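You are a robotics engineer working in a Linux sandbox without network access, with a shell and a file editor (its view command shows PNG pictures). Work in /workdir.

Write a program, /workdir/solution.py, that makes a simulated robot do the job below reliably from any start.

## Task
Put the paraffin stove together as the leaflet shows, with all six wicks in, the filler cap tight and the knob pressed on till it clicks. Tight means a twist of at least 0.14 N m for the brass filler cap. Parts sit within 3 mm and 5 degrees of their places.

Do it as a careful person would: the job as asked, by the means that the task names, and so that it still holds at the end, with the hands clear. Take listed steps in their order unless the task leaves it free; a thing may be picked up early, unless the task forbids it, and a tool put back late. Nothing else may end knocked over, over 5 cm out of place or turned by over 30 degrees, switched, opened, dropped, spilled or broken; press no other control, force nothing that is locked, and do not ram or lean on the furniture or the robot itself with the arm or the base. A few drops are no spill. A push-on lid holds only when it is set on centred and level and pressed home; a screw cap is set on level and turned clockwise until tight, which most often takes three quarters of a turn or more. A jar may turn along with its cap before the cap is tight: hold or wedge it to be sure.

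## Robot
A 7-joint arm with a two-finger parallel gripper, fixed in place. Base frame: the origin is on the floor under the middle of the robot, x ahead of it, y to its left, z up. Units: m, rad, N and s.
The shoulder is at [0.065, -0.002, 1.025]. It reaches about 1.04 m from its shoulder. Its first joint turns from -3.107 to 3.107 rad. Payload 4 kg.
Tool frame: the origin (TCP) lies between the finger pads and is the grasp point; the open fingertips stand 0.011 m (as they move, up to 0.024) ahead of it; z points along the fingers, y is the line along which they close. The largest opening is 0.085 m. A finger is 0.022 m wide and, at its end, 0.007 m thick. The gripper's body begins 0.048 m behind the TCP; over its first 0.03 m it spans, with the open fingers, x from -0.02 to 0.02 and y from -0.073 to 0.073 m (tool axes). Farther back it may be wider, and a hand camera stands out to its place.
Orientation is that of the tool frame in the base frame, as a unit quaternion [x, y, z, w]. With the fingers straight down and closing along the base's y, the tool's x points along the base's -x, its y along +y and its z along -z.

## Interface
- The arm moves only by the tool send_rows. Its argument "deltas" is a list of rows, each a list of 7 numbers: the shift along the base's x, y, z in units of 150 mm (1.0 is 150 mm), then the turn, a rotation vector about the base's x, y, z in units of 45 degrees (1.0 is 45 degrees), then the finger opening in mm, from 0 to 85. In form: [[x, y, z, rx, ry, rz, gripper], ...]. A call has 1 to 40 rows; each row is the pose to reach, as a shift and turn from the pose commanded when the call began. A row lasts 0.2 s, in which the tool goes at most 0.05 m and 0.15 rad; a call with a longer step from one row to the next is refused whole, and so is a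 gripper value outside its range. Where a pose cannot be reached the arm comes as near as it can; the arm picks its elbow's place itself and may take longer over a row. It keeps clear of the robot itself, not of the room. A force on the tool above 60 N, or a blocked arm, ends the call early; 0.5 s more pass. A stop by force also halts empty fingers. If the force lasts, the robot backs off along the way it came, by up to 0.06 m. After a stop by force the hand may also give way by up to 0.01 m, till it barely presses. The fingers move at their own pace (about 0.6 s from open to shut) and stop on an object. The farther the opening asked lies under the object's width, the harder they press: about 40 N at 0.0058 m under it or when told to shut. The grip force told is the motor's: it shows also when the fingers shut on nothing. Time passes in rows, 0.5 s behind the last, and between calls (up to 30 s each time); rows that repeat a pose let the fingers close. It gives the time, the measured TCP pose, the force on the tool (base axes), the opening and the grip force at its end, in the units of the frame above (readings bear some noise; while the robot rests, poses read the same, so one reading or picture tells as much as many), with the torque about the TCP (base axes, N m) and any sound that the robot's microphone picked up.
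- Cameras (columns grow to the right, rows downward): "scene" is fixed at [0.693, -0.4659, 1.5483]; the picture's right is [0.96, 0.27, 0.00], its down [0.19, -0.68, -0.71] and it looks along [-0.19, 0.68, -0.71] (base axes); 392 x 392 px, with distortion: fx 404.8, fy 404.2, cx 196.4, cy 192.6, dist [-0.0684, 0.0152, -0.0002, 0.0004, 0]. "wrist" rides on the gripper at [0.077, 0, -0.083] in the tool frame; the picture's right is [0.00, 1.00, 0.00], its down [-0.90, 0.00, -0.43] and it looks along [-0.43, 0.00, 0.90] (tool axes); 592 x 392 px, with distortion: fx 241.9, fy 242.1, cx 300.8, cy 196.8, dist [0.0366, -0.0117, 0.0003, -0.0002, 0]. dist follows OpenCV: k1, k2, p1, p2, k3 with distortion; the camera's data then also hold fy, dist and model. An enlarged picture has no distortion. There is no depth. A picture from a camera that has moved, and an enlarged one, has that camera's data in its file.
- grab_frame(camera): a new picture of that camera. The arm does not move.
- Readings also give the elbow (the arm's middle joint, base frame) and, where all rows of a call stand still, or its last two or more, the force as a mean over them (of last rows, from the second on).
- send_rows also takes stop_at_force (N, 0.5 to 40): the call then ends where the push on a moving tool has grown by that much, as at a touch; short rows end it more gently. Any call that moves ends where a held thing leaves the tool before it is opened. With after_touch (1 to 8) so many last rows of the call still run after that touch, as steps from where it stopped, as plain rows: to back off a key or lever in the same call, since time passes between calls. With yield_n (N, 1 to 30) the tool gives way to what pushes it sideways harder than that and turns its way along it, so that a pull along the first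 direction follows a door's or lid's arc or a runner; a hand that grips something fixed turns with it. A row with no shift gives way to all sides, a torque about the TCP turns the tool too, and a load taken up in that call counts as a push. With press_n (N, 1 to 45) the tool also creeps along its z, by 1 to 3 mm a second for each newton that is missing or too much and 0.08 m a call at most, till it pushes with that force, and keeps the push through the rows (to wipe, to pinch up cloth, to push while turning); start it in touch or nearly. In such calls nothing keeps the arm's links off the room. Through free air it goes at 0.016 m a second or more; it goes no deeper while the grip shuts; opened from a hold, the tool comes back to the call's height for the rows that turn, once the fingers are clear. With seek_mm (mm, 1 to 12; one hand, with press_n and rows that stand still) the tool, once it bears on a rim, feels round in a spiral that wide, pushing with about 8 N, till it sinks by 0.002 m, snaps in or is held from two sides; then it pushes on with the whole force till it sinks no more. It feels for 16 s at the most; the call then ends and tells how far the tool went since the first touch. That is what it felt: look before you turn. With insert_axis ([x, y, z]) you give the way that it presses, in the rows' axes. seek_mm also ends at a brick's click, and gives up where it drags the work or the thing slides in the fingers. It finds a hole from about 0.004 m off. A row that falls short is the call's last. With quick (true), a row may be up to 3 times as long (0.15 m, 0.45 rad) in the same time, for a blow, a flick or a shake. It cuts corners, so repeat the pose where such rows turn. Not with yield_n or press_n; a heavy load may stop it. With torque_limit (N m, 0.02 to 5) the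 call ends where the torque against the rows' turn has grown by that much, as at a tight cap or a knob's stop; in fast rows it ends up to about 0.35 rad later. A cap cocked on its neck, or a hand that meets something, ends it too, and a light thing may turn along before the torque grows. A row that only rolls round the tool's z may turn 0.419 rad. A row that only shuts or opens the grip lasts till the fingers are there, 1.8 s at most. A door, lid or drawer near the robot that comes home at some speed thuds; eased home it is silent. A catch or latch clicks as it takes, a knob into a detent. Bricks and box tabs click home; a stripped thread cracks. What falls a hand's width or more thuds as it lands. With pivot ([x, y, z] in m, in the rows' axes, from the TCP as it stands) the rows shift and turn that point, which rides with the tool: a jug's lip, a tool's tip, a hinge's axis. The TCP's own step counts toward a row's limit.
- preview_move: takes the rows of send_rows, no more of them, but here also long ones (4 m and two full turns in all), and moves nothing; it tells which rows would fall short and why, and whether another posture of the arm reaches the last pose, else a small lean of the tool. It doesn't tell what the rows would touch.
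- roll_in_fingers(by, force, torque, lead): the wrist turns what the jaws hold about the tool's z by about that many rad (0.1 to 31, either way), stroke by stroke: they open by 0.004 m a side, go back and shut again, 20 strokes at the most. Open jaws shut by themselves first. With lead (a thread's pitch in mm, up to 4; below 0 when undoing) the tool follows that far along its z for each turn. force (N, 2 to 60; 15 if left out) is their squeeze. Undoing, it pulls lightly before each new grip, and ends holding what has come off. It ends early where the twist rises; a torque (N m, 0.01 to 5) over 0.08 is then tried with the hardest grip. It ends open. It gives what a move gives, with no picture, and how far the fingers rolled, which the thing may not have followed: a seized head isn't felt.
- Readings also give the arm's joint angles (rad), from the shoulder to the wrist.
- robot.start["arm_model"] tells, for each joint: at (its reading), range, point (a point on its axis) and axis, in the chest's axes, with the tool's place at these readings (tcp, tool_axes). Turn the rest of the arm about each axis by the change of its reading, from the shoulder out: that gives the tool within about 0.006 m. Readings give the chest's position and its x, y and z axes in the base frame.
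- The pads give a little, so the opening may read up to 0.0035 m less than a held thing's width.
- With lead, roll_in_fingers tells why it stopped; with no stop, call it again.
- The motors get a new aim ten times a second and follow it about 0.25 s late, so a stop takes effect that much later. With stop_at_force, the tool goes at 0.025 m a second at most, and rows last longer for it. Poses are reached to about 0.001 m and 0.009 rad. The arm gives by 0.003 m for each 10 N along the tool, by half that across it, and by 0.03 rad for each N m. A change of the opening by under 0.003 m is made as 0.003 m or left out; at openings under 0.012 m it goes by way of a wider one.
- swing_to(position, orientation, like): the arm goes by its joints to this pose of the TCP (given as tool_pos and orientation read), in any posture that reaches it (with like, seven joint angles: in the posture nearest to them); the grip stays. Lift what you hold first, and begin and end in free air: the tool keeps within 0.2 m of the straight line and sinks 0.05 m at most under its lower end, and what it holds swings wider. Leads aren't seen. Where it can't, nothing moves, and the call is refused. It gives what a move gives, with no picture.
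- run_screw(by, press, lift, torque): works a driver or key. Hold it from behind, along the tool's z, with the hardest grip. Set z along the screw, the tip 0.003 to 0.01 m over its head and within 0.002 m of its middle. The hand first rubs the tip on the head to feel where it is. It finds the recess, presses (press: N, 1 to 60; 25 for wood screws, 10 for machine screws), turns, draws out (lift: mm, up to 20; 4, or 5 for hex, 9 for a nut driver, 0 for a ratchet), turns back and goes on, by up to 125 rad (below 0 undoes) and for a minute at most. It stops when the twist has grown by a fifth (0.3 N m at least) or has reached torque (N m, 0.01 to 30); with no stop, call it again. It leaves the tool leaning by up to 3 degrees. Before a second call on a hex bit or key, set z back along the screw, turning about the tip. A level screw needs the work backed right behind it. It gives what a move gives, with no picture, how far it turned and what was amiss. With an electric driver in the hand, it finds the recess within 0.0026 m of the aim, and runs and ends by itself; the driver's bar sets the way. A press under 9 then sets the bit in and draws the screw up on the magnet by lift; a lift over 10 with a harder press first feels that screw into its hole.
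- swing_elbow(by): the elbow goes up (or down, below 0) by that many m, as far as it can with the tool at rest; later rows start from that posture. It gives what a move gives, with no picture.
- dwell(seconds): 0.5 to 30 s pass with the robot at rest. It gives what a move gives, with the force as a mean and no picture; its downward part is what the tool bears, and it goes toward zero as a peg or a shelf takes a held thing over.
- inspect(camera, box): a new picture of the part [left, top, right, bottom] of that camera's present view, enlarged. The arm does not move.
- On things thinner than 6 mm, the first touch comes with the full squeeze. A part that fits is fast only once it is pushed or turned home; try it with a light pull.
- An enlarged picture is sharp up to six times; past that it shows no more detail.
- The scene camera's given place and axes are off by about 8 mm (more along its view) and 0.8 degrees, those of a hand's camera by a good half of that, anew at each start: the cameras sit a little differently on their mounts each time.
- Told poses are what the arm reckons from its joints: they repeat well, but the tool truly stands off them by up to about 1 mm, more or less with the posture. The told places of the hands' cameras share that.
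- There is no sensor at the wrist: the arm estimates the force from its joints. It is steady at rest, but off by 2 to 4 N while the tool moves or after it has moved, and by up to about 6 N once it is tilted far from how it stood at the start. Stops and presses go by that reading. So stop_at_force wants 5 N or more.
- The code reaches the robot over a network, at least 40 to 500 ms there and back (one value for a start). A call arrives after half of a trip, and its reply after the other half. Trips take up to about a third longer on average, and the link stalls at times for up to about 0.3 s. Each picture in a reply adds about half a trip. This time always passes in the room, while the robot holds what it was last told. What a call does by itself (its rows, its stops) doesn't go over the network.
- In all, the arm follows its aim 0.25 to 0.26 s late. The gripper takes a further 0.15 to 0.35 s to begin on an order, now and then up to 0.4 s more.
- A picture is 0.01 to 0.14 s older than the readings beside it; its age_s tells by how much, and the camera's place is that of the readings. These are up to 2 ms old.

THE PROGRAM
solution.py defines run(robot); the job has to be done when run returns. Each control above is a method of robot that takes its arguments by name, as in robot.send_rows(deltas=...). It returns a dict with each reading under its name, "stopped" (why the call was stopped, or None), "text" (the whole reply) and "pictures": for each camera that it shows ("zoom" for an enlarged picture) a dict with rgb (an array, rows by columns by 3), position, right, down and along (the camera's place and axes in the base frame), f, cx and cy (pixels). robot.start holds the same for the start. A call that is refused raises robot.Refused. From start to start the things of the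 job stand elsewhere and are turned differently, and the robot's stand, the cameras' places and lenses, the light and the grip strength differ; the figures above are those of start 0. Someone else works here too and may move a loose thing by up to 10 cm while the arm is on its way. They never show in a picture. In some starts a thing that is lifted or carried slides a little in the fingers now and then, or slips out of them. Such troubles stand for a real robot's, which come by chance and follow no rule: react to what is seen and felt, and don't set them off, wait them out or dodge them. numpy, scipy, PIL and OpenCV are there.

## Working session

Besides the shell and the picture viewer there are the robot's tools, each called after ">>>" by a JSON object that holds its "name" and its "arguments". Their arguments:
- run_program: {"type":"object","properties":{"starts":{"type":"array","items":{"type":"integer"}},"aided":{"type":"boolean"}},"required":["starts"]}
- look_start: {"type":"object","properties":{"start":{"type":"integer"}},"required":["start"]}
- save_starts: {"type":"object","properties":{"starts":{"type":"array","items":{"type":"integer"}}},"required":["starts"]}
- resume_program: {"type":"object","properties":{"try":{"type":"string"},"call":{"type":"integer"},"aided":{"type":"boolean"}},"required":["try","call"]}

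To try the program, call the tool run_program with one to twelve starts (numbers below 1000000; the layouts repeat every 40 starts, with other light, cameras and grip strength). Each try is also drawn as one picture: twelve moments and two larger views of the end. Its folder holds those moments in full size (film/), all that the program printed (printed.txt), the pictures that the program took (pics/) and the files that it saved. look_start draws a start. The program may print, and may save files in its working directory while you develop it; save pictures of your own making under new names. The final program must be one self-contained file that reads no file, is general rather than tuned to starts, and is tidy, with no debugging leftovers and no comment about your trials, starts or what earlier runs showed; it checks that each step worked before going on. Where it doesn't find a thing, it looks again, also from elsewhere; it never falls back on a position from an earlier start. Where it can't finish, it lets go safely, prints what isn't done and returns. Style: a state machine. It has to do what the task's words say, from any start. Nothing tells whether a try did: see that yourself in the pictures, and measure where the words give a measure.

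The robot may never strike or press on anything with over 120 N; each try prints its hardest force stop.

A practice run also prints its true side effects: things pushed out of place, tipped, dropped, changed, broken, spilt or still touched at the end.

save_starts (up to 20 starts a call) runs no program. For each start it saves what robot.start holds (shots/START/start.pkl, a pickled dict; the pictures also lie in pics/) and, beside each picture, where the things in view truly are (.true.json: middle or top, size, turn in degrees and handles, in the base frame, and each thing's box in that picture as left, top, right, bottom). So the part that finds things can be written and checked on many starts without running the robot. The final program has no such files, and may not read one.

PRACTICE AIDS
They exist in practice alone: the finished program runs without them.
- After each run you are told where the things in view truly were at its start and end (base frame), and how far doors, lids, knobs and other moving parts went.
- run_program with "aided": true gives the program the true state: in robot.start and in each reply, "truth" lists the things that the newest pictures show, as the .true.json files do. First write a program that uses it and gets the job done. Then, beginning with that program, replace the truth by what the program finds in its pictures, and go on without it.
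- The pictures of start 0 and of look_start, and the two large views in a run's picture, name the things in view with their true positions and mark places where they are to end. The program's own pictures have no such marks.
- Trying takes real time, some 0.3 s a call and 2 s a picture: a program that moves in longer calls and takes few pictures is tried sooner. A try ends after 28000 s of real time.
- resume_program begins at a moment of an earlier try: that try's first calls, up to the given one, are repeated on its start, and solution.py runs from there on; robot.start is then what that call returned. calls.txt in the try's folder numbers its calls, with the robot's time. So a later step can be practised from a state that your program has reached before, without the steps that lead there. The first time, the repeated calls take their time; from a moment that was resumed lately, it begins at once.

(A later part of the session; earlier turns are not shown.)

>>> {"name": "run_program", "arguments": {"starts": [0,1,2,3], "aided": true}}

```text
start 0: the program ran to its end; ended at 837 s after 477 calls; force stops 0; side effects: none; picture: runs/020_start0/film.png
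truly, at the start (base frame, m): stove tank middle [0.576, 0.366, 0.79], turned -48.0 degrees; cotton wick middle [0.235, 0.527, 0.772], turned -44.0 degrees; cotton wick middle [0.265, 0.498, 0.772], turned -44.0 degrees; cotton wick middle [0.295, 0.468, 0.772], turned -44.0 degrees; cotton wick middle [0.325, 0.439, 0.772], turned -44.0 degrees; cotton wick middle [0.355, 0.41, 0.772], turned -44.0 degrees; cotton wick middle [0.265, 0.558, 0.772], turned -44.0 degrees; stove leg middle [0.326, 0.5, 0.818], turned -44.0 degrees; stove leg middle [0.356, 0.47, 0.818], turned -44.0 degrees; stove leg middle [0.386, 0.441, 0.818], turned -44.0 degrees; inner burner sleeve middle [0.55, 0.174, 0.77], turned -64.0 degrees; outer burner sleeve middle [0.641, 0.137, 0.775], turned -44.0 degrees; green chimney middle [0.463, 0.529, 0.787], turned -43.0 degrees; black top ring middle [0.828, 0.17, 0.748], turned -44.0 degrees; pan support middle [0.38, 0.693, 0.755], turned 145.0 degrees; brass filler cap middle [0.799, -0.022, 0.748], turned 68.0 degrees
truly, at the end (base frame, m): stove tank middle [0.58, 0.36, 0.79], turned -54.0 degrees; stove leg middle [0.589, 0.279, 0.868], turned -24.0 degrees; stove leg middle [0.505, 0.394, 0.868], turned -144.0 degrees; inner burner sleeve middle [0.581, 0.36, 0.855], turned -42.0 degrees; outer burner sleeve middle [0.58, 0.361, 0.86], turned -22.0 degrees; green chimney middle [0.58, 0.361, 0.872], turned -66.0 degrees; black top ring middle [0.725, 0.155, 0.748], turned -123.0 degrees; pan support middle [0.38, 0.693, 0.755], turned 145.0 degrees; brass filler cap middle [0.513, 0.311, 0.837], turned 105.0 degrees; red wick knob middle [0.657, 0.326, 0.837], turned 142.0 degrees; white bulb guard middle [0.848, -0.1, 0.774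], turned -45.0 degrees; hanging bar middle [0.948, 0.028, 0.747], turned 45.0 degrees; hanging bar middle [0.983, -0.007, 0.747], turned 45.0 degrees; clear front pane middle [1.023, -0.061, 0.825], turned 45.0 degrees

start 1: the program ran to its end; ended at 769 s after 477 calls; force stops 0; side effects: none; picture: runs/020_start1/film.png
truly, at the start (base frame, m): stove tank middle [0.499, 0.439, 0.79], turned -46.0 degrees; cotton wick middle [0.155, 0.589, 0.772], turned -47.0 degrees; cotton wick middle [0.184, 0.558, 0.772], turned -47.0 degrees; cotton wick middle [0.213, 0.528, 0.772], turned -47.0 degrees; cotton wick middle [0.241, 0.497, 0.772], turned -47.0 degrees; cotton wick middle [0.27, 0.467, 0.772], turned -47.0 degrees; cotton wick middle [0.187, 0.619, 0.772], turned -47.0 degrees; stove leg middle [0.245, 0.558, 0.818], turned -47.0 degrees; stove leg middle [0.273, 0.527, 0.818], turned -47.0 degrees; stove leg middle [0.302, 0.497, 0.818], turned -47.0 degrees; inner burner sleeve middle [0.614, 0.143, 0.77], turned -28.0 degrees; outer burner sleeve middle [0.543, 0.23, 0.775], turned -43.0 degrees; green chimney middle [0.351, 0.595, 0.787], turned -139.0 degrees; black top ring middle [0.779, 0.215, 0.748], turned -43.0 degrees; pan support middle [0.285, 0.801, 0.755], turned -97.0 degrees; brass filler cap middle [0.656, 0.058, 0.748], turned -45.0 degrees
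truly, at the end (base frame, m): stove tank middle [0.498, 0.438, 0.79], turned -47.0 degrees; cotton wick middle [0.466, 0.431, 0.822], turned -63.0 degrees; cotton wick middle [0.508, 0.47, 0.822], turned -47.0 degrees; stove leg middle [0.517, 0.358, 0.868], turned -31.0 degrees; stove leg middle [0.42, 0.463, 0.868], turned -122.0 degrees; stove leg middle [0.559, 0.494, 0.868], turned -77.0 degrees; inner burner sleeve middle [0.499, 0.439, 0.855], turned -2.0 degrees; outer burner sleeve middle [0.498, 0.438, 0.86], turned -16.0 degrees; green chimney middle [0.498, 0.438, 0.872], turned -156.0 degrees; black top ring middle [0.65, 0.228, 0.748], turned 1.0 degrees; pan support middle [0.285, 0.801, 0.755], turned -97.0 degrees; brass filler cap middle [0.437, 0.381, 0.837], turned -3.0 degrees; red wick knob middle [0.579, 0.413, 0.837], turned 31.0 degrees; white bulb guard middle [0.777, -0.029, 0.774], turned -45.0 degrees; hanging bar middle [0.877, 0.099, 0.747], turned 45.0 degrees; hanging bar middle [0.912, 0.064, 0.747], turned 45.0 degrees

start 2: the program ran to its end; ended at 1039 s after 547 calls; force stops 0; side effects: none; picture: runs/020_start2/film.png
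truly, at the start (base frame, m): stove tank middle [0.583, 0.428, 0.79], turned -45.0 degrees; cotton wick middle [0.224, 0.607, 0.772], turned -46.0 degrees; cotton wick middle [0.254, 0.577, 0.772], turned -46.0 degrees; cotton wick middle [0.283, 0.547, 0.772], turned -46.0 degrees; cotton wick middle [0.312, 0.517, 0.772], turned -46.0 degrees; cotton wick middle [0.341, 0.487, 0.772], turned -46.0 degrees; cotton wick middle [0.256, 0.638, 0.772], turned -46.0 degrees; stove leg middle [0.314, 0.578, 0.818], turned -46.0 degrees; stove leg middle [0.344, 0.548, 0.818], turned -46.0 degrees; stove leg middle [0.373, 0.517, 0.818], turned -46.0 degrees; inner burner sleeve middle [0.671, 0.146, 0.77], turned -22.0 degrees; outer burner sleeve middle [0.619, 0.231, 0.775], turned -45.0 degrees; green chimney middle [0.499, 0.613, 0.787], turned -47.0 degrees; black top ring middle [0.842, 0.205, 0.748], turned -52.0 degrees; pan support middle [0.45, 0.807, 0.755], turned -159.0 degrees; brass filler cap middle [0.713, 0.083, 0.748], turned 53.0 degrees
truly, at the end (base frame, m): stove tank middle [0.585, 0.426, 0.79], turned -47.0 degrees; cotton wick middle [0.552, 0.418, 0.822], turned -125.0 degrees; cotton wick middle [0.562, 0.45, 0.822], turned -77.0 degrees; cotton wick middle [0.607, 0.402, 0.822], turned -77.0 degrees; cotton wick middle [0.595, 0.457, 0.822], turned -79.0 degrees; cotton wick middle [0.617, 0.433, 0.822], turned -62.0 degrees; cotton wick middle [0.575, 0.394, 0.822], turned -77.0 degrees; stove leg middle [0.603, 0.346, 0.868], turned -17.0 degrees; stove leg middle [0.506, 0.451, 0.868], turned -122.0 degrees; stove leg middle [0.645, 0.482, 0.868], turned -77.0 degrees; inner burner sleeve middle [0.585, 0.426, 0.855], turned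 24.0 degrees; outer burner sleeve middle [0.585, 0.426, 0.86], turned -24.0 degrees; green chimney middle [0.585, 0.426, 0.872], turned -64.0 degrees; black top ring middle [0.586, 0.426, 0.938], turned 73.0 degrees; pan support middle [0.587, 0.425, 0.941], turned 133.0 degrees; brass filler cap middle [0.523, 0.369, 0.837], turned 97.0 degrees

start 3: the program ran to its end; ended at 1090 s after 591 calls; force stops 0; side effects: none; picture: runs/020_start3/film.png
truly, at the start (base frame, m): stove tank middle [0.371, 0.357, 0.79], turned -45.0 degrees; cotton wick middle [0.04, 0.564, 0.772], turned -50.0 degrees; cotton wick middle [0.067, 0.532, 0.772], turned -50.0 degrees; cotton wick middle [0.094, 0.5, 0.772], turned -50.0 degrees; cotton wick middle [0.121, 0.468, 0.772], turned -50.0 degrees; cotton wick middle [0.147, 0.435, 0.772], turned -50.0 degrees; cotton wick middle [0.074, 0.593, 0.772], turned -50.0 degrees; stove leg middle [0.127, 0.528, 0.818], turned -50.0 degrees; stove leg middle [0.154, 0.496, 0.818], turned -50.0 degrees; stove leg middle [0.181, 0.464, 0.818], turned -50.0 degrees; inner burner sleeve middle [0.47, 0.078, 0.77], turned -51.0 degrees; outer burner sleeve middle [0.399, 0.149, 0.775], turned -42.0 degrees; green chimney middle [0.285, 0.532, 0.787], turned -47.0 degrees; black top ring middle [0.601, 0.163, 0.748], turned -45.0 degrees; pan support middle [0.189, 0.682, 0.755], turned -164.0 degrees; brass filler cap middle [0.507, 0.294, 0.748], turned -37.0 degrees
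truly, at the end (base frame, m): stove tank middle [0.373, 0.354, 0.79], turned -49.0 degrees; cotton wick middle [0.34, 0.347, 0.822], turned -94.0 degrees; cotton wick middle [0.384, 0.385, 0.822], turned -33.0 degrees; cotton wick middle [0.406, 0.36, 0.822], turned -56.0 degrees; cotton wick middle [0.362, 0.322, 0.822], turned -93.0 degrees; stove leg middle [0.389, 0.273, 0.868], turned -48.0 degrees; stove leg middle [0.296, 0.378, 0.869], turned -137.0 degrees; stove leg middle [0.437, 0.407, 0.869], turned -96.0 degrees; inner burner sleeve middle [0.373, 0.354, 0.855], turned -11.0 degrees; outer burner sleeve middle [0.373, 0.354, 0.86], turned -19.0 degrees; green chimney middle [0.373, 0.354, 0.872], turned -66.0 degrees; black top ring middle [0.378, 0.355, 0.943], turned -52.0 degrees; pan support middle [0.491, 0.167, 0.755], turned 180.0 degrees; brass filler cap middle [0.31, 0.298, 0.837], turned -100.0 degrees; red wick knob middle [0.453, 0.326, 0.837], turned -90.0 degrees; white bulb guard middle [0.636, -0.1, 0.774], turned -45.0 degrees
```

```bash
cd /workdir && cut -c1-230 runs/020_start2/printed.txt | grep -v '^ *$' | head -330
```

```text
>> find_tank knob t=0 cpu=0 call=0
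>> survey knob t=28 cpu=4 call=14
>> choose_part knob t=78 cpu=64 call=32
>> approach knob t=78 cpu=64 call=32
      grip cost 1.01 (25, 0, 0, 1) rel 30 pitch 25 roll 0 crowd 0.0 (775.2 5.1 0.0) tilt 0.0 dir 0 yaw 0.0
      measure_loose v [19] score 0.75 (775.7 6.4 0.0) tilt 0.0 dir 0 yaw 0.0 
      measure_loose v [20] score 0.71 (775.7 6.5 0.0) tilt 0.0 dir 0 yaw 0.0 
>> take_hold knob t=88 cpu=64 call=36
>> carry knob t=94 cpu=64 call=39
      setting cost 0.04 seat rel -4 pitch 25 roll -0 (665.8 405.1 89.4) tilt 0.0 dir 88 yaw 0.0
      measure_held v [21] steady 0.62/17 slid 0.70/21 change [-0.5  0.2 -0. ] 0.1deg w 27.6 
>> line_up knob t=104 cpu=65 call=43
      measure_held v [22] steady 0.58/15 slid 0.63/17 change [ 0.1 -0.  -0. ] 0.3deg w 27.6 
      measure_stove v [23, 24] scores 0.59 (585.1 426.7 0.0) tilt 0.0 dir 0 yaw -44.9 | T-e [-1.9  1.1  0.3] tilt 0 yaw -45.0
      measure_held v [25] steady 0.60/17 slid 0.67/19 change [ 0.5  0.3 -0. ] 0.1deg w 27.6 
      measure_stove v [26, 27] scores 0.60 (585.3 426.9 0.0) tilt 0.0 dir 0 yaw -44.8 | T-e [-2.   0.8  0.3] tilt 0 yaw -45.0
>> lower knob t=106 cpu=66 call=50
   !! stopped in row 6: TOUCH | None | F [ 0.9 -1.2 -0.1] w 27.6 tcp [660.4 401.7 858.8] q [ 0.6  0.9 -0.   1.2  0.1  0.6 -0.1] []
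>> let_go knob t=110 cpu=66 call=51
      measure_seated v [28] score 0.73 off [-0.1 -0.8  0. ] tilt 0.2 yaw 0.0 
>> press_knob knob t=113 cpu=67 call=54
   !! stopped in row 4: TOUCH | None | F [-0.8 -1.6  0.9] w 0.0 tcp [668.9 406.7 872.4] q [ 0.6  1.  -0.   0.8  0.   1.1 -0. ] []
   !! stopped in row 2: the arm was blocked; the commanded pose is now the measured one | snap | F [-1.7 -1.8  3.8] w 0.0 tcp [667.9 406.5 871.6] q [ 0.6  1.  -0.   0.8  0.   1.1 -0. ] []
>> choose_part filler cap t=129 cpu=67 call=66
>> approach filler cap t=129 cpu=67 call=66
      grip cost 0.27 (0, 0, 0, 0) rel -7 pitch 0 roll 0 crowd 0.0 (713.7 81.0 0.0) tilt 0.0 dir 0 yaw 0.0
      measure_loose v [29] score 0.79 (713.4 81.7 -0.0) tilt 0.0 dir 0 yaw 0.0 | T-e [ 0.1  1.3 -0.2] tilt 0 yaw 53.0
      measure_loose v [30] score 0.80 (713.3 81.6 -0.0) tilt 0.0 dir 0 yaw 0.0 | T-e [ 0.2  1.4 -0.1] tilt 0 yaw 53.0
>> take_hold filler cap t=137 cpu=67 call=70
>> carry filler cap t=143 cpu=67 call=73
      setting cost 0.04 seat rel 6 pitch 0 roll -0 (526.0 367.3 92.0) tilt 0.0 dir -35 yaw 45.2
      measure_held v [31] steady 0.62/18 slid 0.54/17 change [ 0.4 -0.4  0. ] 0.4deg w 32.0 | T-e [-1.1  1.   0.1] tilt 1 yaw 75.0
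>> line_up filler cap t=152 cpu=68 call=77
      measure_held v [32] steady 0.72/22 slid 0.72/21 change [-0.1 -0.5  0. ] 0.4deg w 32.0 | T-e [-1.2  0.9  0.2] tilt 1 yaw 98.0
      measure_stove v [33, 34] scores 0.82 (584.5 427.0 0.0) tilt 0.0 dir 0 yaw -45.1 | T-e [-1.3  0.8  0.3] tilt 0 yaw -45.0
      measure_held v [35] steady 0.67/20 slid 0.66/19 change [ 0.1  0.2 -0. ] 0.0deg w 32.0 | T-e [-0.9  0.8  0.7] tilt 1 yaw 98.0
      measure_stove v [36, 37] scores 0.54 (584.7 427.1 0.0) tilt 0.0 dir 0 yaw -45.1 | T-e [-1.4  0.7  0.3] tilt 0 yaw -45.0
>> lower filler cap t=155 cpu=69 call=84
>> let_go filler cap t=158 cpu=69 call=85
      measure_seated v [38] score 0.82 off [ 0.1  0.2 -0. ] tilt 0.5 yaw -0.0 | T-e [-0.9  1.4  0.9] tilt 0 yaw 98.0
>> tighten_cap filler cap t=161 cpu=69 call=88
   !! the twist at the wrist rose to the torque asked for | None | F [-1.3 -0.4 -0.1] w 46.7 tcp [523.6 367.8 856. ] q [ 0.9  0.9  0.4  1.2 -0.3  1.1 -1.9] ['fingers rolled: 11.903', 'strokes: 6']
      measure_stove v [39] scores 0.74 (585.5 424.8 0.0) tilt 0.0 dir 0 yaw -47.3 | T-e [-0.3  0.9  0.3] tilt 0 yaw -47.0
      measure_seated v [40] score 0.76 off [ 0.2 -0.1 -3.8] tilt 0.4 yaw -0.0 | T-e [-0.6  1.6  0.7] tilt 0 yaw 97.0
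>> choose_part wick t=228 cpu=70 call=96
>> approach wick t=228 cpu=70 call=96
      grip cost 0.75 (15, 0, 0, 0) rel -1 pitch 15 roll 0 crowd 0.2 (342.7 486.3 5.1) tilt 0.0 dir 0 yaw 134.2
      measure_loose v [41] score 0.73 (343.2 486.0 5.0) tilt 0.0 dir 0 yaw 134.2 | T-e [-2.3  1.2  0.3] tilt 0 yaw -46.0
      measure_loose v [42] score 0.80 (343.0 486.2 5.0) tilt 0.0 dir 0 yaw 134.2 | T-e [-2.2  1.   0.3] tilt 0 yaw -46.0
>> take_hold wick t=238 cpu=71 call=100
>> carry wick t=243 cpu=71 call=103
      setting cost 0.38 seat rel 5 pitch 15 roll -0 (617.7 432.1 62.0) tilt 0.0 dir 81 yaw 117.7
      measure_held v [43] steady 0.50/13 slid 0.41/12 change [ 0.4  0.2 -0. ] 0.5deg w 9.6 | T-e [-1.5  0.1  0.7] tilt 1 yaw -50.0
>> line_up wick t=251 cpu=72 call=107
      measure_held v [44] steady 0.65/18 slid 0.65/18 change [ 0.2  0.6 -0. ] 0.3deg w 9.6 | T-e [-2.2  1.1  0.2] tilt 1 yaw -62.0
      measure_stove v [45, 46] scores 0.75 (586.4 425.2 0.0) tilt 0.0 dir 0 yaw -47.3 | T-e [-1.1  0.6  0.3] tilt 0 yaw -47.0
      measure_held v [47] steady 0.61/16 slid 0.63/17 change [-0.4 -0.5  0. ] 0.1deg w 9.6 | T-e [-1.4  1.3  0.3] tilt 1 yaw -62.0
      measure_stove v [48, 49] scores 0.72 (586.3 425.1 0.0) tilt 0.0 dir 0 yaw -47.3 | T-e [-1.   0.6  0.3] tilt 0 yaw -47.0
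>> lower wick t=255 cpu=73 call=114
>> let_go wick t=259 cpu=73 call=115
      measure_seated v [50] score 0.68 off [-0.8 -0.7 -0. ] tilt 0.4 yaw -0.0 | T-e [-0.9  1.5  0.3] tilt 0 yaw -62.0
>> choose_part wick t=262 cpu=73 call=118
>> approach wick t=262 cpu=73 call=118
      grip cost 0.89 (15, 0, 0, 0) rel 10 pitch 15 roll 0 crowd 0.2 (313.7 515.8 5.1) tilt 0.0 dir 0 yaw 134.2
      measure_loose v [51] score 0.76 (313.9 515.7 5.0) tilt 0.0 dir 0 yaw 134.2 | T-e [-2.   1.5  0.3] tilt 0 yaw -46.0
      measure_loose v [52] score 0.80 (313.8 516.2 5.0) tilt 0.0 dir 0 yaw 134.2 | T-e [-2.   0.9  0.3] tilt 0 yaw -46.0
>> take_hold wick t=268 cpu=74 call=122
>> carry wick t=273 cpu=74 call=125
      setting cost 0.56 seat rel 32 pitch 15 roll -0 (596.1 456.6 62.0) tilt 0.0 dir 1 yaw 132.7
      measure_held v [53] steady 0.64/18 slid 0.45/15 change [ 0.3 -0.  -0. ] 0.4deg w 10.0 | T-e [-1.1  0.3  0.1] tilt 1 yaw -46.0
>> line_up wick t=282 cpu=75 call=129
      measure_held v [54] steady 0.80/24 slid 0.80/24 change [-0.1  0.1 -0. ] 0.3deg w 10.0 | T-e [-1.7  1.3  0.8] tilt 1 yaw -48.0
      measure_stove v [55, 56] scores 0.76 (586.1 425.1 0.0) tilt 0.0 dir 0 yaw -47.2 | T-e [-0.8  0.7  0.3] tilt 0 yaw -47.0
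      measure_held v [57] steady 0.81/22 slid 0.78/23 change [ 0.5 -0.   0. ] 0.2deg w 10.0 | T-e [-1.3  0.4  0.8] tilt 0 yaw -47.0
      measure_stove v [58, 59] scores 0.74 (586.4 425.3 0.0) tilt 0.0 dir 0 yaw -47.2 | T-e [-1.2  0.4  0.3] tilt 0 yaw -47.0
>> lower wick t=286 cpu=76 call=136
>> let_go wick t=289 cpu=76 call=137
      measure_seated v [60] score 0.71 off [ 0.2 -0.5 -0. ] tilt 0.5 yaw -0.0 | T-e [-1.6  0.7  0.4] tilt 0 yaw -79.0
>> choose_part wick t=292 cpu=76 call=140
>> approach wick t=292 cpu=76 call=140
      grip cost 0.52 (15, 0, 0, 0) rel 6 pitch 15 roll 0 crowd 0.0 (283.9 546.8 5.1) tilt 0.0 dir 0 yaw 134.2
      measure_loose v [61] score 0.74 (284.7 545.7 5.1) tilt 0.0 dir 0 yaw 134.2 | T-e [-1.9  0.5  0.3] tilt 0 yaw -46.0
      measure_loose v [62] score 0.80 (284.7 546.1 5.1) tilt 0.0 dir 0 yaw 134.2 | T-e [-1.9  0.1  0.3] tilt 0 yaw -46.0
>> take_hold wick t=299 cpu=77 call=144
>> carry wick t=304 cpu=77 call=147
      setting cost 0.42 seat rel 6 pitch 15 roll -0 (608.8 401.1 62.0) tilt 0.0 dir -95 yaw 102.8
      measure_held v [63] steady 0.60/18 slid 0.51/17 change [ 0.2 -0.1 -0. ] 0.6deg w 10.0 | T-e [-1.2  0.8 -0. ] tilt 1 yaw -61.0
>> line_up wick t=313 cpu=78 call=151
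      measure_held v [64] steady 0.64/18 slid 0.56/18 change [ 0.5  0.3 -0. ] 0.4deg w 10.0 | T-e [-1.6  1.4  1. ] tilt 1 yaw -77.0
      measure_stove v [65, 66] scores 0.70 (586.3 424.9 0.0) tilt 0.0 dir 0 yaw -47.3 | T-e [-1.   0.8  0.3] tilt 0 yaw -47.0
      measure_held v [67] steady 0.66/18 slid 0.61/21 change [-0.1 -0.3  0. ] 0.1deg w 10.0 | T-e [-1.6  0.8  0.9] tilt 0 yaw -77.0
      measure_stove v [68, 69] scores 0.69 (586.3 425.0 0.0) tilt 0.0 dir 0 yaw -47.3 | T-e [-1.1  0.8  0.3] tilt 0 yaw -47.0
>> lower wick t=318 cpu=79 call=158
>> let_go wick t=321 cpu=79 call=159
      measure_seated v [70] score 0.66 off [-0.8 -0.1  0. ] tilt 0.2 yaw 0.0 | T-e [-1.1  1.6  0.3] tilt 0 yaw -77.0
>> choose_part wick t=324 cpu=79 call=162
>> approach wick t=324 cpu=79 call=162
      grip cost 0.42 (15, 0, 0, 0) rel 2 pitch 15 roll 0 crowd 0.0 (254.7 576.9 5.1) tilt 0.0 dir 0 yaw 134.2
      measure_loose v [71] score 0.61 (255.5 575.6 5.1) tilt 0.0 dir 0 yaw 134.2 | T-e [-1.6  0.5  0.3] tilt 0 yaw -46.0
      measure_loose v [72] score 0.78 (255.1 576.3 5.1) tilt 0.0 dir 0 yaw 134.2 | T-e [-1.3 -0.1  0.3] tilt 0 yaw -46.0
>> take_hold wick t=331 cpu=80 call=166
>> carry wick t=336 cpu=80 call=169
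      setting cost 0.42 seat rel 0 pitch 15 roll 0 (563.9 449.2 62.0) tilt 0.0 dir -153 yaw 102.7
      measure_held v [73] steady 0.61/18 slid 0.36/11 change [ 0.7 -0.2 -0. ] 0.1deg w 10.0 | T-e [-1.6  0.4 -0. ] tilt 1 yaw -63.0
>> line_up wick t=345 cpu=81 call=173
      measure_held v [74] steady 0.63/21 slid 0.63/21 change [-0.1  0.7 -0. ] 0.4deg w 10.0 | T-e [-1.9  0.2  0.4] tilt 1 yaw -77.0
      measure_stove v [75, 76] scores 0.75 (586.1 425.3 0.0) tilt 0.0 dir 0 yaw -47.2 | T-e [-0.9  0.5  0.3] tilt 0 yaw -47.0
      measure_held v [77] steady 0.64/20 slid 0.60/21 change [ 0.5 -0.1  0. ] 0.3deg w 10.0 | T-e [-1.8  1.   0.1] tilt 0 yaw -77.0
      measure_stove v [78, 79] scores 0.72 (586.5 425.2 0.0) tilt 0.0 dir 0 yaw -47.2 | T-e [-1.3  0.5  0.3] tilt 0 yaw -47.0
>> lower wick t=349 cpu=82 call=180
>> let_go wick t=353 cpu=82 call=181
      measure_seated v [80] score 0.77 off [-0.7 -0.9 -0. ] tilt 0.3 yaw -0.0 | T-e [-1.6  0.6  0.3] tilt 0 yaw -77.0
>> choose_part wick t=356 cpu=83 call=184
>> approach wick t=356 cpu=83 call=184
      grip cost 0.58 (5, 0, 0, 0) rel 1 pitch 5 roll 0 crowd 0.0 (257.4 637.0 5.1) tilt 0.0 dir 0 yaw 134.2
      measure_loose v [81] score 0.78 (257.5 636.4 5.1) tilt 0.0 dir 0 yaw 134.2 | T-e [-1.7  0.8  0.3] tilt 0 yaw -45.0
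      measure_loose v [82] score 0.79 (257.5 636.6 5.0) tilt 0.0 dir 0 yaw 134.2 | T-e [-1.7  0.6  0.3] tilt 0 yaw -45.0
>> take_hold wick t=362 cpu=83 call=188
>> carry wick t=367 cpu=83 call=191
      setting cost 0.38 seat rel 5 pitch 5 roll 0 (576.8 393.7 62.0) tilt 0.0 dir 175 yaw 102.8
      measure_held v [83] steady 0.56/18 slid 0.54/18 change [ 0.6  0.1 -0. ] 0.3deg w 10.0 | T-e [-2.3  0.1  0.3] tilt 1 yaw -63.0
>> line_up wick t=377 cpu=84 call=195
      measure_held v [84] steady 0.56/18 slid 0.57/19 change [-0.1  0.2 -0. ] 0.3deg w 10.0 | T-e [-1.2  0.5  1.1] tilt 1 yaw -77.0
      measure_stove v [85, 86] scores 0.70 (586.0 425.0 0.0) tilt 0.0 dir 0 yaw -47.3 | T-e [-0.8  0.8  0.3] tilt 0 yaw -47.0
      measure_held v [87] steady 0.60/20 slid 0.60/21 change [ 0.2  0.  -0. ] 0.2deg w 10.0 | T-e [-1.5  0.9  0.3] tilt 0 yaw -78.0
      measure_stove v [88, 89] scores 0.69 (586.2 425.1 0.0) tilt 0.0 dir 0 yaw -47.3 | T-e [-1.   0.7  0.3] tilt 0 yaw -47.0
>> lower wick t=381 cpu=86 call=202
>> let_go wick t=385 cpu=86 call=203
      measure_seated v [90] score 0.69 off [ 0.1 -0.7 -0. ] tilt 0.2 yaw 0.0 | T-e [-1.6  1.3  0.3] tilt 0 yaw -77.0
>> choose_part wick t=388 cpu=86 call=206
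>> approach wick t=388 cpu=86 call=206
      grip cost 0.49 (15, 0, 0, 0) rel -1 pitch 15 roll 0 crowd 0.0 (225.9 606.3 5.1) tilt 0.0 dir 0 yaw 134.2
      measure_loose v [91] score 0.76 (226.8 604.7 5.1) tilt 0.0 dir 0 yaw 134.2 | T-e [-2.   0.4  0.3] tilt 0 yaw -46.0
      measure_loose v [92] score 0.81 (226.9 605.4 5.0) tilt 0.0 dir 0 yaw 134.2 | T-e [-2.1 -0.2  0.3] tilt 0 yaw -46.0
>> take_hold wick t=395 cpu=87 call=210
>> carry wick t=400 cpu=87 call=213
      setting cost 0.46 seat rel -13 pitch 15 roll 0 (554.0 417.8 62.0) tilt 0.0 dir 145 yaw 87.7
      measure_held v [93] steady 0.46/13 slid 0.39/12 change [ 0.6  0.3 -0. ] 0.4deg w 10.0 | T-e [-1.2  1.   1. ] tilt 1 yaw -77.0
>> line_up wick t=410 cpu=88 call=217
      measure_held v [94] steady 0.61/18 slid 0.56/18 change [ 0.7 -0.4  0. ] 0.9deg w 10.0 | T-e [-1.9  1.1  0.9] tilt 1 yaw -123.0
      measure_stove v [95, 96] scores 0.67 (586.2 424.9 0.0) tilt 0.0 dir 0 yaw -47.3 | T-e [-0.9  0.8  0.3] tilt 0 yaw -47.0
      measure_held v [97] steady 0.58/17 slid 0.61/17 change [ 0.1  0.2 -0. ] 0.1deg w 10.0 | T-e [-1.9  0.3  1.3] tilt 0 yaw -124.0
      measure_stove v [98, 99] scores 0.67 (586.4 425.3 0.0) tilt 0.0 dir 0 yaw -47.3 | T-e [-1.2  0.5  0.3] tilt 0 yaw -47.0
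>> lower wick t=414 cpu=90 call=224
>> let_go wick t=418 cpu=90 call=225
      measure_seated v [100] score 0.70 off [-0.5 -0.9 -0. ] tilt 0.4 yaw 0.0 | T-e [-0.9  1.1  0.3] tilt 0 yaw -125.0
>> choose_part inner sleeve t=421 cpu=90 call=228
>> approach inner sleeve t=421 cpu=90 call=228
      grip cost 0.21 (10, 0, 0, 0) rel -14 pitch 10 roll 0 crowd 0.0 (671.4 144.4 0.0) tilt 0.0 dir 0 yaw 0.0
      measure_loose v [101] score 0.81 (672.0 145.0 -0.0) tilt 0.0 dir 0 yaw 0.0 | T-e [-1.   1.   0.4] tilt 0 yaw -22.0
      measure_loose v [102] score 0.80 (671.9 144.9 -0.1) tilt 0.0 dir 0 yaw 0.0 | T-e [-0.9  1.1  0.4] tilt 0 yaw -22.0
>> take_hold inner sleeve t=427 cpu=90 call=232
>> carry inner sleeve t=432 cpu=90 call=235
      setting cost 0.02 seat rel 4 pitch 10 roll 0 (586.4 425.3 85.0) tilt 0.0 dir 163 yaw 42.7
      measure_held v [103] steady 0.72/47 slid 0.75/49 change [ 0.4 -0.6 -0. ] 0.2deg w 45.2 | T-e [-0.8  0.6  0.3] tilt 0 yaw -6.0
>> line_up inner sleeve t=441 cpu=91 call=239
      measure_held v [104] steady 0.66/42 slid 0.67/43 change [-0.2 -0.4 -0. ] 0.3deg w 45.2 | T-e [-1.   1.1  0.6] tilt 1 yaw 24.0
      measure_stove v [105, 106] scores 0.69 (586.2 424.9 0.0) tilt 0.0 dir 0 yaw -47.2 | T-e [-1.   0.9  0.3] tilt 0 yaw -47.0
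      measure_held v [107] steady 0.72/46 slid 0.73/47 change [-0.2 -0.2 -0. ] 0.2deg w 45.2 | T-e [-1.4  0.9  0. ] tilt 0 yaw 24.0
      measure_stove v [108, 109] scores 0.68 (586.1 424.9 0.0) tilt 0.0 dir 0 yaw -47.3 | T-e [-0.8  0.9  0.3] tilt 0 yaw -47.0
>> lower inner sleeve t=444 cpu=93 call=246
>> let_go inner sleeve t=449 cpu=93 call=247
      measure_seated v [110] score 0.84 off [ 0.2  0.  -0. ] tilt 0.2 yaw 0.0 | T-e [-1.3  1.   0.4] tilt 0 yaw 24.0
>> choose_part outer sleeve t=452 cpu=93 call=250
>> approach outer sleeve t=452 cpu=93 call=250
      grip cost 1.50 (10, 0, 0, 0) rel 3 pitch 10 roll 0 crowd 0.0 (620.3 228.9 0.0) tilt 0.0 dir 0 yaw 0.0
      measure_loose v [111] score 0.70 (620.6 229.4 0.0) tilt 0.0 dir 0 yaw 0.0 | T-e [-1.1  1.6  0.3] tilt 0 yaw -45.0
      measure_loose v [112] score 0.66 (620.9 229.7 0.1) tilt 0.0 dir 0 yaw 0.0 | T-e [-1.5  1.3  0.3] tilt 0 yaw -45.0
>> take_hold outer sleeve t=458 cpu=94 call=254
>> carry outer sleeve t=463 cpu=94 call=257
      setting cost 1.40 seat rel -0 pitch 10 roll -0 (586.1 424.9 85.0) tilt 0.0 dir 0 yaw 12.7
   !! stopped in row 12: the held thing left the tool; the commanded pose is now the measured one | None | F [-0.4 -1.1 -0.3] w 0.0 tcp [596.8 265.5 930.6] q [ 0.4  0.7 -0.1  1.3  0.1  1.   0. ] []
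carry: the part has left the fingers
>> recover outer sleeve t=466 cpu=95 call=258
>> search outer sleeve t=472 cpu=95 call=261
      measure_stove v [113] scores 0.65 (585.9 425.2 0.0) tilt 0.0 dir 0 yaw -47.1 | T-e [-0.6  0.5  0.3] tilt 0 yaw -47.0
      locate v [114, 115, 116] LOCATE outer sleeve score 0.60 size 457 (609.5 229.8 0.2) tilt 0.0 dir 0 yaw 0.0 | T-e [-1.   1.2  0.2] tilt 0 yaw -26.0
>> approach outer sleeve t=489 cpu=109 call=270
      grip cost 1.49 (10, 0, 0, 0) rel 3 pitch 10 roll 0 crowd 0.0 (609.5 229.8 0.2) tilt 0.0 dir 0 yaw 0.0
      measure_loose v [117] score 0.66 (609.7 230.0 0.2) tilt 0.0 dir 0 yaw 0.0 | T-e [-1.3  1.   0.1] tilt 0 yaw -26.0
      measure_loose v [118] score 0.65 (609.6 230.3 0.2) tilt 0.0 dir 0 yaw 0.0 | T-e [-1.2  0.7  0.1] tilt 0 yaw -26.0
>> take_hold outer sleeve t=511 cpu=111 call=274
>> carry outer sleeve t=516 cpu=111 call=277
      setting cost 1.39 seat rel -0 pitch 10 roll 0 (585.9 425.2 85.0) tilt 0.0 dir -177 yaw 12.9
   !! stopped in row 12: the held thing left the tool; the commanded pose is now the measured one | None | F [-1.1 -0.5 -1.1] w 0.0 tcp [585.8 266.6 931.3] q [ 0.3  0.6 -0.2  1.4  0.2  1.  -0.1] []
carry: the part has left the fingers
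>> recover outer sleeve t=519 cpu=112 call=278
>> search outer sleeve t=525 cpu=112 call=281
      measure_stove v [119] scores 0.65 (586.0 424.8 0.0) tilt 0.0 dir 0 yaw -47.3 | T-e [-0.8  1.   0.3] tilt 0 yaw -47.0
      locate v [120, 121, 122] LOCATE outer sleeve score 0.62 size 456 (585.2 269.4 0.1) tilt 0.0 dir 0 yaw 0.0 | T-e [-0.7  1.6  0.2] tilt 0 yaw -25.0
>> approach outer sleeve t=542 cpu=125 call=290
      grip cost 1.57 (10, 0, 0, 0) rel 13 pitch 10 roll 0 crowd 0.0 (585.2 269.4 0.1) tilt 0.0 dir 0 yaw 0.0
      measure_loose v [123] score 0.66 (585.2 269.7 0.1) tilt 0.0 dir 0 yaw 0.0 | T-e [-0.8  1.3  0.2] tilt 0 yaw -25.0
      measure_loose v [124] score 0.70 (585.5 269.9 0.2) tilt 0.0 dir 0 yaw 0.0 | T-e [-1.   1.1  0.1] tilt 0 yaw -25.0
>> take_hold outer sleeve t=563 cpu=127 call=294
>> carry outer sleeve t=568 cpu=127 call=297
      setting cost 1.39 seat rel -0 pitch 10 roll 0 (586.0 424.8 85.0) tilt 0.0 dir 63 yaw -2.3
      measure_held v [125] steady 0.54/42 slid 0.71/59 change [2.  0.7 1. ] 0.9deg w 4.0 | T-e [-1.   0.3 -1. ] tilt 1 yaw -22.0
>> line_up outer sleeve t=577 cpu=128 call=300
      measure_held v [126] steady 0.69/57 slid 0.68/56 change [-0.  -0.3  0.1] 0.1deg w 4.0 | T-e [-1.3  0.9  0.4] tilt 1 yaw -25.0
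      measure_stove v [127, 128] scores 0.68 (586.4 424.9 0.0) tilt 0.0 dir 0 yaw -47.3 | T-e [-1.2  0.8  0.3] tilt 0 yaw -47.0
      measure_held v [129] steady 0.69/57 slid 0.69/58 change [-0.3  0.2 -0.2] 0.2deg w 4.0 | T-e [-1.4  0.6  0. ] tilt 0 yaw -24.0
      measure_stove v [130, 131] scores 0.57 (586.3 425.0 0.0) tilt 0.0 dir 0 yaw -47.1 | T-e [-1.1  0.8  0.3] tilt 0 yaw -47.0
>> lower outer sleeve t=582 cpu=130 call=307
>> let_go outer sleeve t=586 cpu=130 call=308
      measure_seated v [132] score 0.68 off [0.7 0.1 0. ] tilt 0.2 yaw -0.0 | T-e [-1.5  0.8  0.3] tilt 0 yaw -24.0
>> choose_part chimney t=589 cpu=130 call=311
>> approach chimney t=589 cpu=130 call=311
      grip cost 0.73 (15, 0, 0, 0) rel 1 pitch 15 roll 0 crowd 0.0 (500.8 611.7 0.0) tilt 0.0 dir 0 yaw 0.0
      measure_loose v [133] score 0.79 (500.6 612.4 -0.1) tilt 0.0 dir 0 yaw 0.0 | T-e [-1.6  0.6 -0.1] tilt 0 yaw -47.0
      measure_loose v [134] score 0.76 (500.6 612.3 -0.1) tilt 0.0 dir 0 yaw 0.0 | T-e [-1.6  0.7 -0. ] tilt 0 yaw -47.0
>> take_hold chimney t=594 cpu=130 call=315
>> carry chimney t=599 cpu=130 call=318
      setting cost 0.68 seat rel -1 pitch 15 roll -0 (586.3 425.0 85.0) tilt 0.0 dir 33 yaw -17.1
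      measure_held v [135] steady 0.63/54 slid 0.54/45 change [ 1.8 -1.2  1.3] 1.2deg w 4.0 | T-e [-1.2  1.2  0.1] tilt 1 yaw -49.0
>> line_up chimney t=609 cpu=131 call=322
      measure_held v [136] steady 0.69/61 slid 0.69/62 change [ 0.3  1.2 -0.1] 0.5deg w 4.0 | T-e [-1.9  0.7 -0.1] tilt 1 yaw -65.0
      measure_stove v [137, 138, 139] scores 0.29 0.26 0.18 0.15 0.12 (586.4 425.1 0.0) tilt 0.0 dir 0 yaw -47.3 | T-e [-1.1  0.7  0.3] tilt 0 yaw -47.0
      measure_held v [140] steady 0.65/58 slid 0.64/56 change [-0.  -0.1  0.1] 0.2deg w 4.0 | T-e [-1.8  0.7  0.9] tilt 0 yaw -65.0
      measure_stove v [141, 142, 143] scores 0.28 0.25 0.18 0.25 0.16 (586.2 425.3 0.0) tilt 0.0 dir 0 yaw -47.3 | T-e [-0.9  0.4  0.3] tilt 0 yaw -47.0
>> lower chimney t=619 cpu=143 call=331
>> let_go chimney t=628 cpu=143 call=332
      measure_seated v [144] score 0.55 off [ 0.1 -0.2  0. ] tilt 0.2 yaw 0.0 | T-e [-1.4  1.  -0.2] tilt 0 yaw -64.0
>> choose_part leg t=632 cpu=143 call=335
>> approach leg t=632 cpu=143 call=335
      grip cost 0.40 (25, 0, 0, 0) rel 15 pitch 25 roll 0 crowd 0.0 (374.5 517.2 5.1) tilt 0.0 dir 0 yaw 134.2
      measure_loose v [145] score 0.80 (375.6 515.5 5.1) tilt 0.0 dir 0 yaw 134.2 | T-e [-2.   0.8 -0.2] tilt 0 yaw -46.0
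      measure_loose v [146] score 0.81 (375.7 515.5 5.1) tilt 0.0 dir 0 yaw 134.2 | T-e [-2.   0.8 -0.2] tilt 0 yaw -46.0
>> take_hold leg t=636 cpu=143 call=339
>> carry leg t=641 cpu=143 call=342
      setting cost 0.03 seat rel 3 pitch 25 roll -0 (646.5 480.9 55.0) tilt 0.0 dir -85 yaw 102.7
      measure_held v [147] steady 0.59/24 slid 0.77/36 change [0.4 0.3 0.2] 0.4deg w 17.6 | T-e [-2.7  1.4  0.3] tilt 4 yaw -66.0
>> line_up leg t=650 cpu=144 call=346
      measure_held v [148] steady 0.79/37 slid 0.79/37 change [-0.3  0.1 -0. ] 0.1deg w 17.6 | T-e [-2.3  1.4 -0.4] tilt 0 yaw -77.0
      measure_stove v [149, 150] scores 0.49 (586.6 424.6 0.0) tilt 0.0 dir 0 yaw -47.2 | T-e [-1.4  1.2  0.3] tilt 0 yaw -47.0
      measure_held v [151] steady 0.77/36 slid 0.76/35 change [0.3 0.2 0. ] 0.2deg w 17.6 | T-e [-1.4  1.2 -0.1] tilt 0 yaw -77.0
      measure_stove v [152, 153] scores 0.39 (586.8 425.0 0.0) tilt 0.0 dir 0 yaw -47.1 | T-e [-1.6  0.8  0.3] tilt 0 yaw -47.0
>> lower leg t=659 cpu=146 call=353
>> let_go leg t=663 cpu=146 call=354
      measure_seated v [154] score 0.76 off [-0.1 -0.1  0. ] tilt 0.1 yaw -0.0 | T-e [-1.9  1.6 -0.2] tilt 0 yaw -77.0
>> choose_part leg t=666 cpu=147 call=357
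>> approach leg t=666 cpu=147 call=357
      grip cost 0.40 (15, 0, 0, 0) rel 11 pitch 15 roll 0 crowd 0.0 (345.1 547.3 5.1) tilt 0.0 dir 0 yaw 134.2
      measure_loose v [155] score 0.79 (346.2 545.7 5.1) tilt 0.0 dir 0 yaw 134.2 | T-e [-1.5  0.6 -0.2] tilt 0 yaw -46.0
      measure_loose v [156] score 0.80 (346.5 545.6 5.0) tilt 0.0 dir 0 yaw 134.2 | T-e [-1.8  0.7 -0.2] tilt 0 yaw -46.0
>> take_hold leg t=671 cpu=147 call=361
>> carry leg t=676 cpu=147 call=364
      setting cost 0.35 seat rel -48 pitch 15 roll 0 (508.4 449.1 55.0) tilt 0.0 dir 87 yaw 57.9
      measure_held v [157] steady 0.68/32 slid 0.68/32 change [-0.2  0.4  0. ] 0.5deg w 17.6 | T-e [-1.7  1.4  1. ] tilt 1 yaw -82.0
>> line_up leg t=684 cpu=148 call=368
      measure_held v [158] steady 0.76/35 slid 0.76/35 change [0.  0.8 0. ] 0.2deg w 17.6 | T-e [-1.6  1.3  0.7] tilt 1 yaw -122.0
      measure_stove v [159, 160] scores 0.38 (585.8 425.0 0.0) tilt 0.0 dir 0 yaw -47.4 | T-e [-0.6  0.8  0.3] tilt 0 yaw -47.0
      measure_held v [161] steady 0.63/28 slid 0.63/28 change [ 0.7 -0.1 -0. ] 0.2deg w 17.6 | T-e [-1.4  1.7 -0. ] tilt 0 yaw -122.0
      measure_stove v [162, 163] scores 0.34 (586.1 425.1 0.0) tilt 0.0 dir 0 yaw -47.4 | T-e [-0.9  0.6  0.3] tilt 0 yaw -47.0
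>> lower leg t=694 cpu=151 call=375
>> let_go leg t=698 cpu=151 call=376
      measure_seated v [164] score 0.61 off [-0.  0.  0.] tilt 0.1 yaw 0.0 | T-e [-1.5  1.7 -0.2] tilt 0 yaw -122.0
>> choose_part leg t=701 cpu=151 call=379
>> approach leg t=701 cpu=151 call=379
      grip cost 0.47 (15, 0, 0, 0) rel -7 pitch 15 roll 0 crowd 0.0 (315.7 577.2 5.1) tilt 0.0 dir 0 yaw 134.2
      measure_loose v [165] score 0.79 (316.8 575.6 5.1) tilt 0.0 dir 0 yaw 134.2 | T-e [-2.1  0.8 -0.2] tilt 0 yaw -46.0
      measure_loose v [166] score 0.77 (316.9 575.5 5.1) tilt 0.0 dir 0 yaw 134.2 | T-e [-2.2  0.8 -0.2] tilt 0 yaw -46.0
>> take_hold leg t=707 cpu=151 call=383
>> carry leg t=712 cpu=151 call=386
      setting cost 0.39 seat rel 55 pitch 15 roll -0 (604.1 345.1 55.0) tilt 0.0 dir 70 yaw 162.6
      measure_held v [167] steady 0.78/37 slid 0.75/36 change [ 0.3 -0.4 -0. ] 0.4deg w 17.2 | T-e [-2.3  0.2 -0.3] tilt 0 yaw -32.0
>> line_up leg t=722 cpu=153 call=390
      measure_held v [168] steady 0.79/38 slid 0.79/38 change [ 0.  -0.8  0. ] 0.2deg w 17.2 | T-e [-1.8  1.2  0.8] tilt 0 yaw -17.0
      measure_stove v [169, 170] scores 0.42 (586.5 424.1 0.0) tilt 0.0 dir 0 yaw -47.4 | T-e [-1.2  1.6  0.3] tilt 0 yaw -47.0
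      measure_held v [171] steady 0.55/25 slid 0.49/21 change [-0.3  0.3 -0. ] 0.1deg w 17.2 | T-e [-2.3  0.3  0.6] tilt 0 yaw -17.0
      measure_stove v [172, 173] scores 0.39 (586.1 424.7 0.0) tilt 0.0 dir 0 yaw -47.0 | T-e [-0.8  1.1  0.3] tilt 0 yaw -47.0
>> lower leg t=731 cpu=155 call=397
>> let_go leg t=736 cpu=155 call=398
      measure_seated v [174] score 0.65 off [0. 1. 0.] tilt 0.0 yaw -0.0 | T-e [-1.9  0.4 -0.2] tilt 0 yaw -17.0
>> choose_part top ring t=739 cpu=155 call=401
>> approach top ring t=739 cpu=155 call=401
      grip cost 1.33 (10, 0, np.float64(6.021385919380436), 0) rel 33 pitch 10 roll 0 crowd 0.0 (842.2 202.6 0.0) tilt 0.0 dir 0 yaw 68.4
      measure_loose v [175] score 0.72 (842.9 203.3 0.0) tilt 0.0 dir 0 yaw 68.0 | T-e [-0.7  2.  -0. ] tilt 0 yaw -52.0
      measure_loose v [176] score 0.68 (842.8 203.7 0.1) tilt 0.0 dir 0 yaw 68.8 | T-e [-0.7  1.7 -0. ] tilt 0 yaw -52.0
>> take_hold top ring t=744 cpu=156 call=405
>> carry top ring t=749 cpu=156 call=408
      setting cost 0.06 seat rel 10 pitch 10 roll -1 (586.1 424.7 190.0) tilt 0.0 dir 59 yaw 73.0
      measure_held v [177] steady 0.10/0 slid 0.44/29 change [ 4.8  7.1 -3.3] 1.8deg w 2.7 | T-e [-1.9  1.3  3.6] tilt 0 yaw -46.0
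>> carry top ring t=756 cpu=157 call=411
      setting cost 0.06 seat rel 10 pitch 8 roll -1 (586.1 424.7 190.0) tilt 0.0 dir 44 yaw 73.0
      measure_held v [178] steady 0.42/27 slid 0.40/25 change [ 0.1 -0.5  0.9] 0.5deg w 2.7 | T-e [-1.5  1.3  3.5] tilt 0 yaw -46.0
>> line_up top ring t=764 cpu=159 call=414
      measure_held v [179] steady 0.43/27 slid 0.43/26 change [-0.1 -0.3 -0.1] 0.2deg w 2.7 | T-e [-1.9  1.   2.8] tilt 2 yaw -43.0
      measure_stove v [180, 181] scores 0.39 (586.0 425.0 0.0) tilt 0.0 dir 0 yaw -47.3 | T-e [-0.8  0.8  0.3] tilt 0 yaw -47.0
      measure_held v [182] steady 0.44/29 slid 0.45/28 change [-0.1  0.1 -0.1] 0.1deg w 2.7 | T-e [-1.4  0.7  3.6] tilt 2 yaw -43.0
      measure_stove v [183, 184] scores 0.38 (586.2 424.9 0.0) tilt 0.0 dir 0 yaw -47.9 | T-e [-1.   0.8  0.3] tilt 0 yaw -47.0
>> lower top ring t=767 cpu=161 call=421
   !! stopped in row 6: TOUCH | None | F [-1.1 -0.5  2.1] w 2.7 tcp [494.7 472.2 971.3] q [ 0.6  0.8 -0.6  1.   0.4  1.3 -0. ] []
>> line_up top ring t=772 cpu=161 call=423
      measure_held v [185] steady 0.41/26 slid 0.46/29 change [0.4 0.2 0.7] 0.4deg w 2.7 | T-e [-1.3  0.6  3.4] tilt 1 yaw -43.0
      measure_stove v [186, 187] scores 0.39 (586.3 424.8 0.0) tilt 0.0 dir 0 yaw -48.1 | T-e [-1.1  0.9  0.3] tilt 0 yaw -47.0
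      measure_held v [188] steady 0.42/27 slid 0.42/27 change [-0.  -0.1 -0.4] 0.3deg w 2.7 | T-e [-1.5  0.9  2.9] tilt 2 yaw -44.0
      measure_stove v [189, 190] scores 0.37 (586.5 425.0 0.0) tilt 0.0 dir 0 yaw -48.1 | T-e [-1.3  0.7  0.3] tilt 0 yaw -47.0
>> lower top ring t=775 cpu=164 call=430
   !! stopped in row 6: TOUCH | None | F [-0.4  0.5  1.4] w 2.7 tcp [495.4 472.7 971.5] q [ 0.6  0.8 -0.6  1.   0.4  1.3 -0.1] []
>> line_up top ring t=780 cpu=164 call=432
      measure_held v [191] steady 0.43/28 slid 0.43/26 change [0.2 0.4 0.4] 0.3deg w 2.7 | T-e [-2.   1.   3.7] tilt 1 yaw -44.0
      measure_stove v [192, 193] scores 0.39 (586.4 424.7 0.0) tilt 0.0 dir 0 yaw -47.9 | T-e [-1.1  1.   0.3] tilt 0 yaw -47.0
>> lower top ring t=780 cpu=165 call=435
   !! stopped in row 5: TOUCH | None | F [0.2 0.2 0.4] w 2.4 tcp [494.9 472.1 971.8] q [ 0.6  0.8 -0.6  1.   0.4  1.3 -0.1] []
>> carry top ring t=784 cpu=165 call=437
      setting cost 7.19 ASIDE rel 88 pitch 8 roll -2 (755.0 216.8 0.0) tilt 0.0 dir -23 yaw 120.0
      measure_held v [194] steady 0.42/27 slid 0.46/29 change [-0.2 -0.  -0.6] 0.7deg w 2.7 | T-e [-1.3  0.2  3.5] tilt 1 yaw -44.0
>> set_down top ring t=792 cpu=166 call=440
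>> approach top ring t=808 cpu=166 call=444
      grip cost 0.57 (10, 0, np.float64(4.71238898038469), 0) rel 4 pitch 10 roll -1 crowd 0.0 (754.9 216.6 -0.6) tilt 0.6 dir -36 yaw 119.7
      measure_loose v [195] score 0.75 (756.6 215.2 -0.6) tilt 0.6 dir -32 yaw 124.0 | T-e [-1.9  2.1  0.7] tilt 0 yaw 4.0
      measure_loose v [196] score 0.57 (756.7 216.1 -0.6) tilt 0.6 dir -32 yaw 124.1 | T-e [-2.   1.2  0.7] tilt 0 yaw 4.0
>> take_hold top ring t=815 cpu=167 call=448
>> carry top ring t=821 cpu=167 call=451
      setting cost 0.35 seat rel 58 pitch 10 roll -0 (586.4 424.7 190.0) tilt 0.0 dir 97 yaw -167.9
   !! stopped in row 8: the held thing left the tool; the commanded pose is now the measured one | None | F [-0.5 -0.1  0.5] w 0.0 tcp [697.1 299.8 841.2] q [ 0.3  1.  -0.4  0.9  0.4  1.1 -0. ] []
carry: the part has left the fingers
>> recover top ring t=824 cpu=168 call=452
>> search top ring t=830 cpu=168 call=455
      measure_stove v [197] scores 0.38 (586.0 424.7 0.0) tilt 0.0 dir 0 yaw -47.4 | T-e [-0.8  1.1  0.3] tilt 0 yaw -47.0
      locate v [198, 199, 200] LOCATE top ring score 0.82 size 663 (756.6 219.0 -0.1) tilt 0.0 dir 0 yaw 6.0 | T-e [-0.2  2.   0.2] tilt 0 yaw 6.0
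>> approach top ring t=844 cpu=184 call=463
      grip cost 0.48 (10, 0, np.float64(0.2617993877991494), 0) rel -5 pitch 10 roll 0 crowd 0.0 (756.6 219.0 -0.1) tilt 0.0 dir 0 yaw 6.0
      measure_loose v [201] score 0.76 (756.9 219.2 -0.0) tilt 0.0 dir 0 yaw 5.8 | T-e [-0.6  1.9  0. ] tilt 0 yaw 6.0
      measure_loose v [202] score 0.65 (757.0 219.6 0.0) tilt 0.0 dir 0 yaw 5.5 | T-e [-0.6  1.4  0. ] tilt 0 yaw 6.0
>> take_hold top ring t=866 cpu=184 call=467
>> carry top ring t=872 cpu=184 call=470
      setting cost 0.25 seat rel 42 pitch 10 roll 0 (586.0 424.7 190.0) tilt 0.0 dir 103 yaw 72.6
   !! stopped in row 12: the held thing left the tool; the commanded pose is now the measured one | None | F [-0.1 -0.7  0.7] w 0.0 tcp [718.5 315.2 885.8] q [ 0.4  1.1 -0.3  0.6  0.3  1.3 -0.2] []
```

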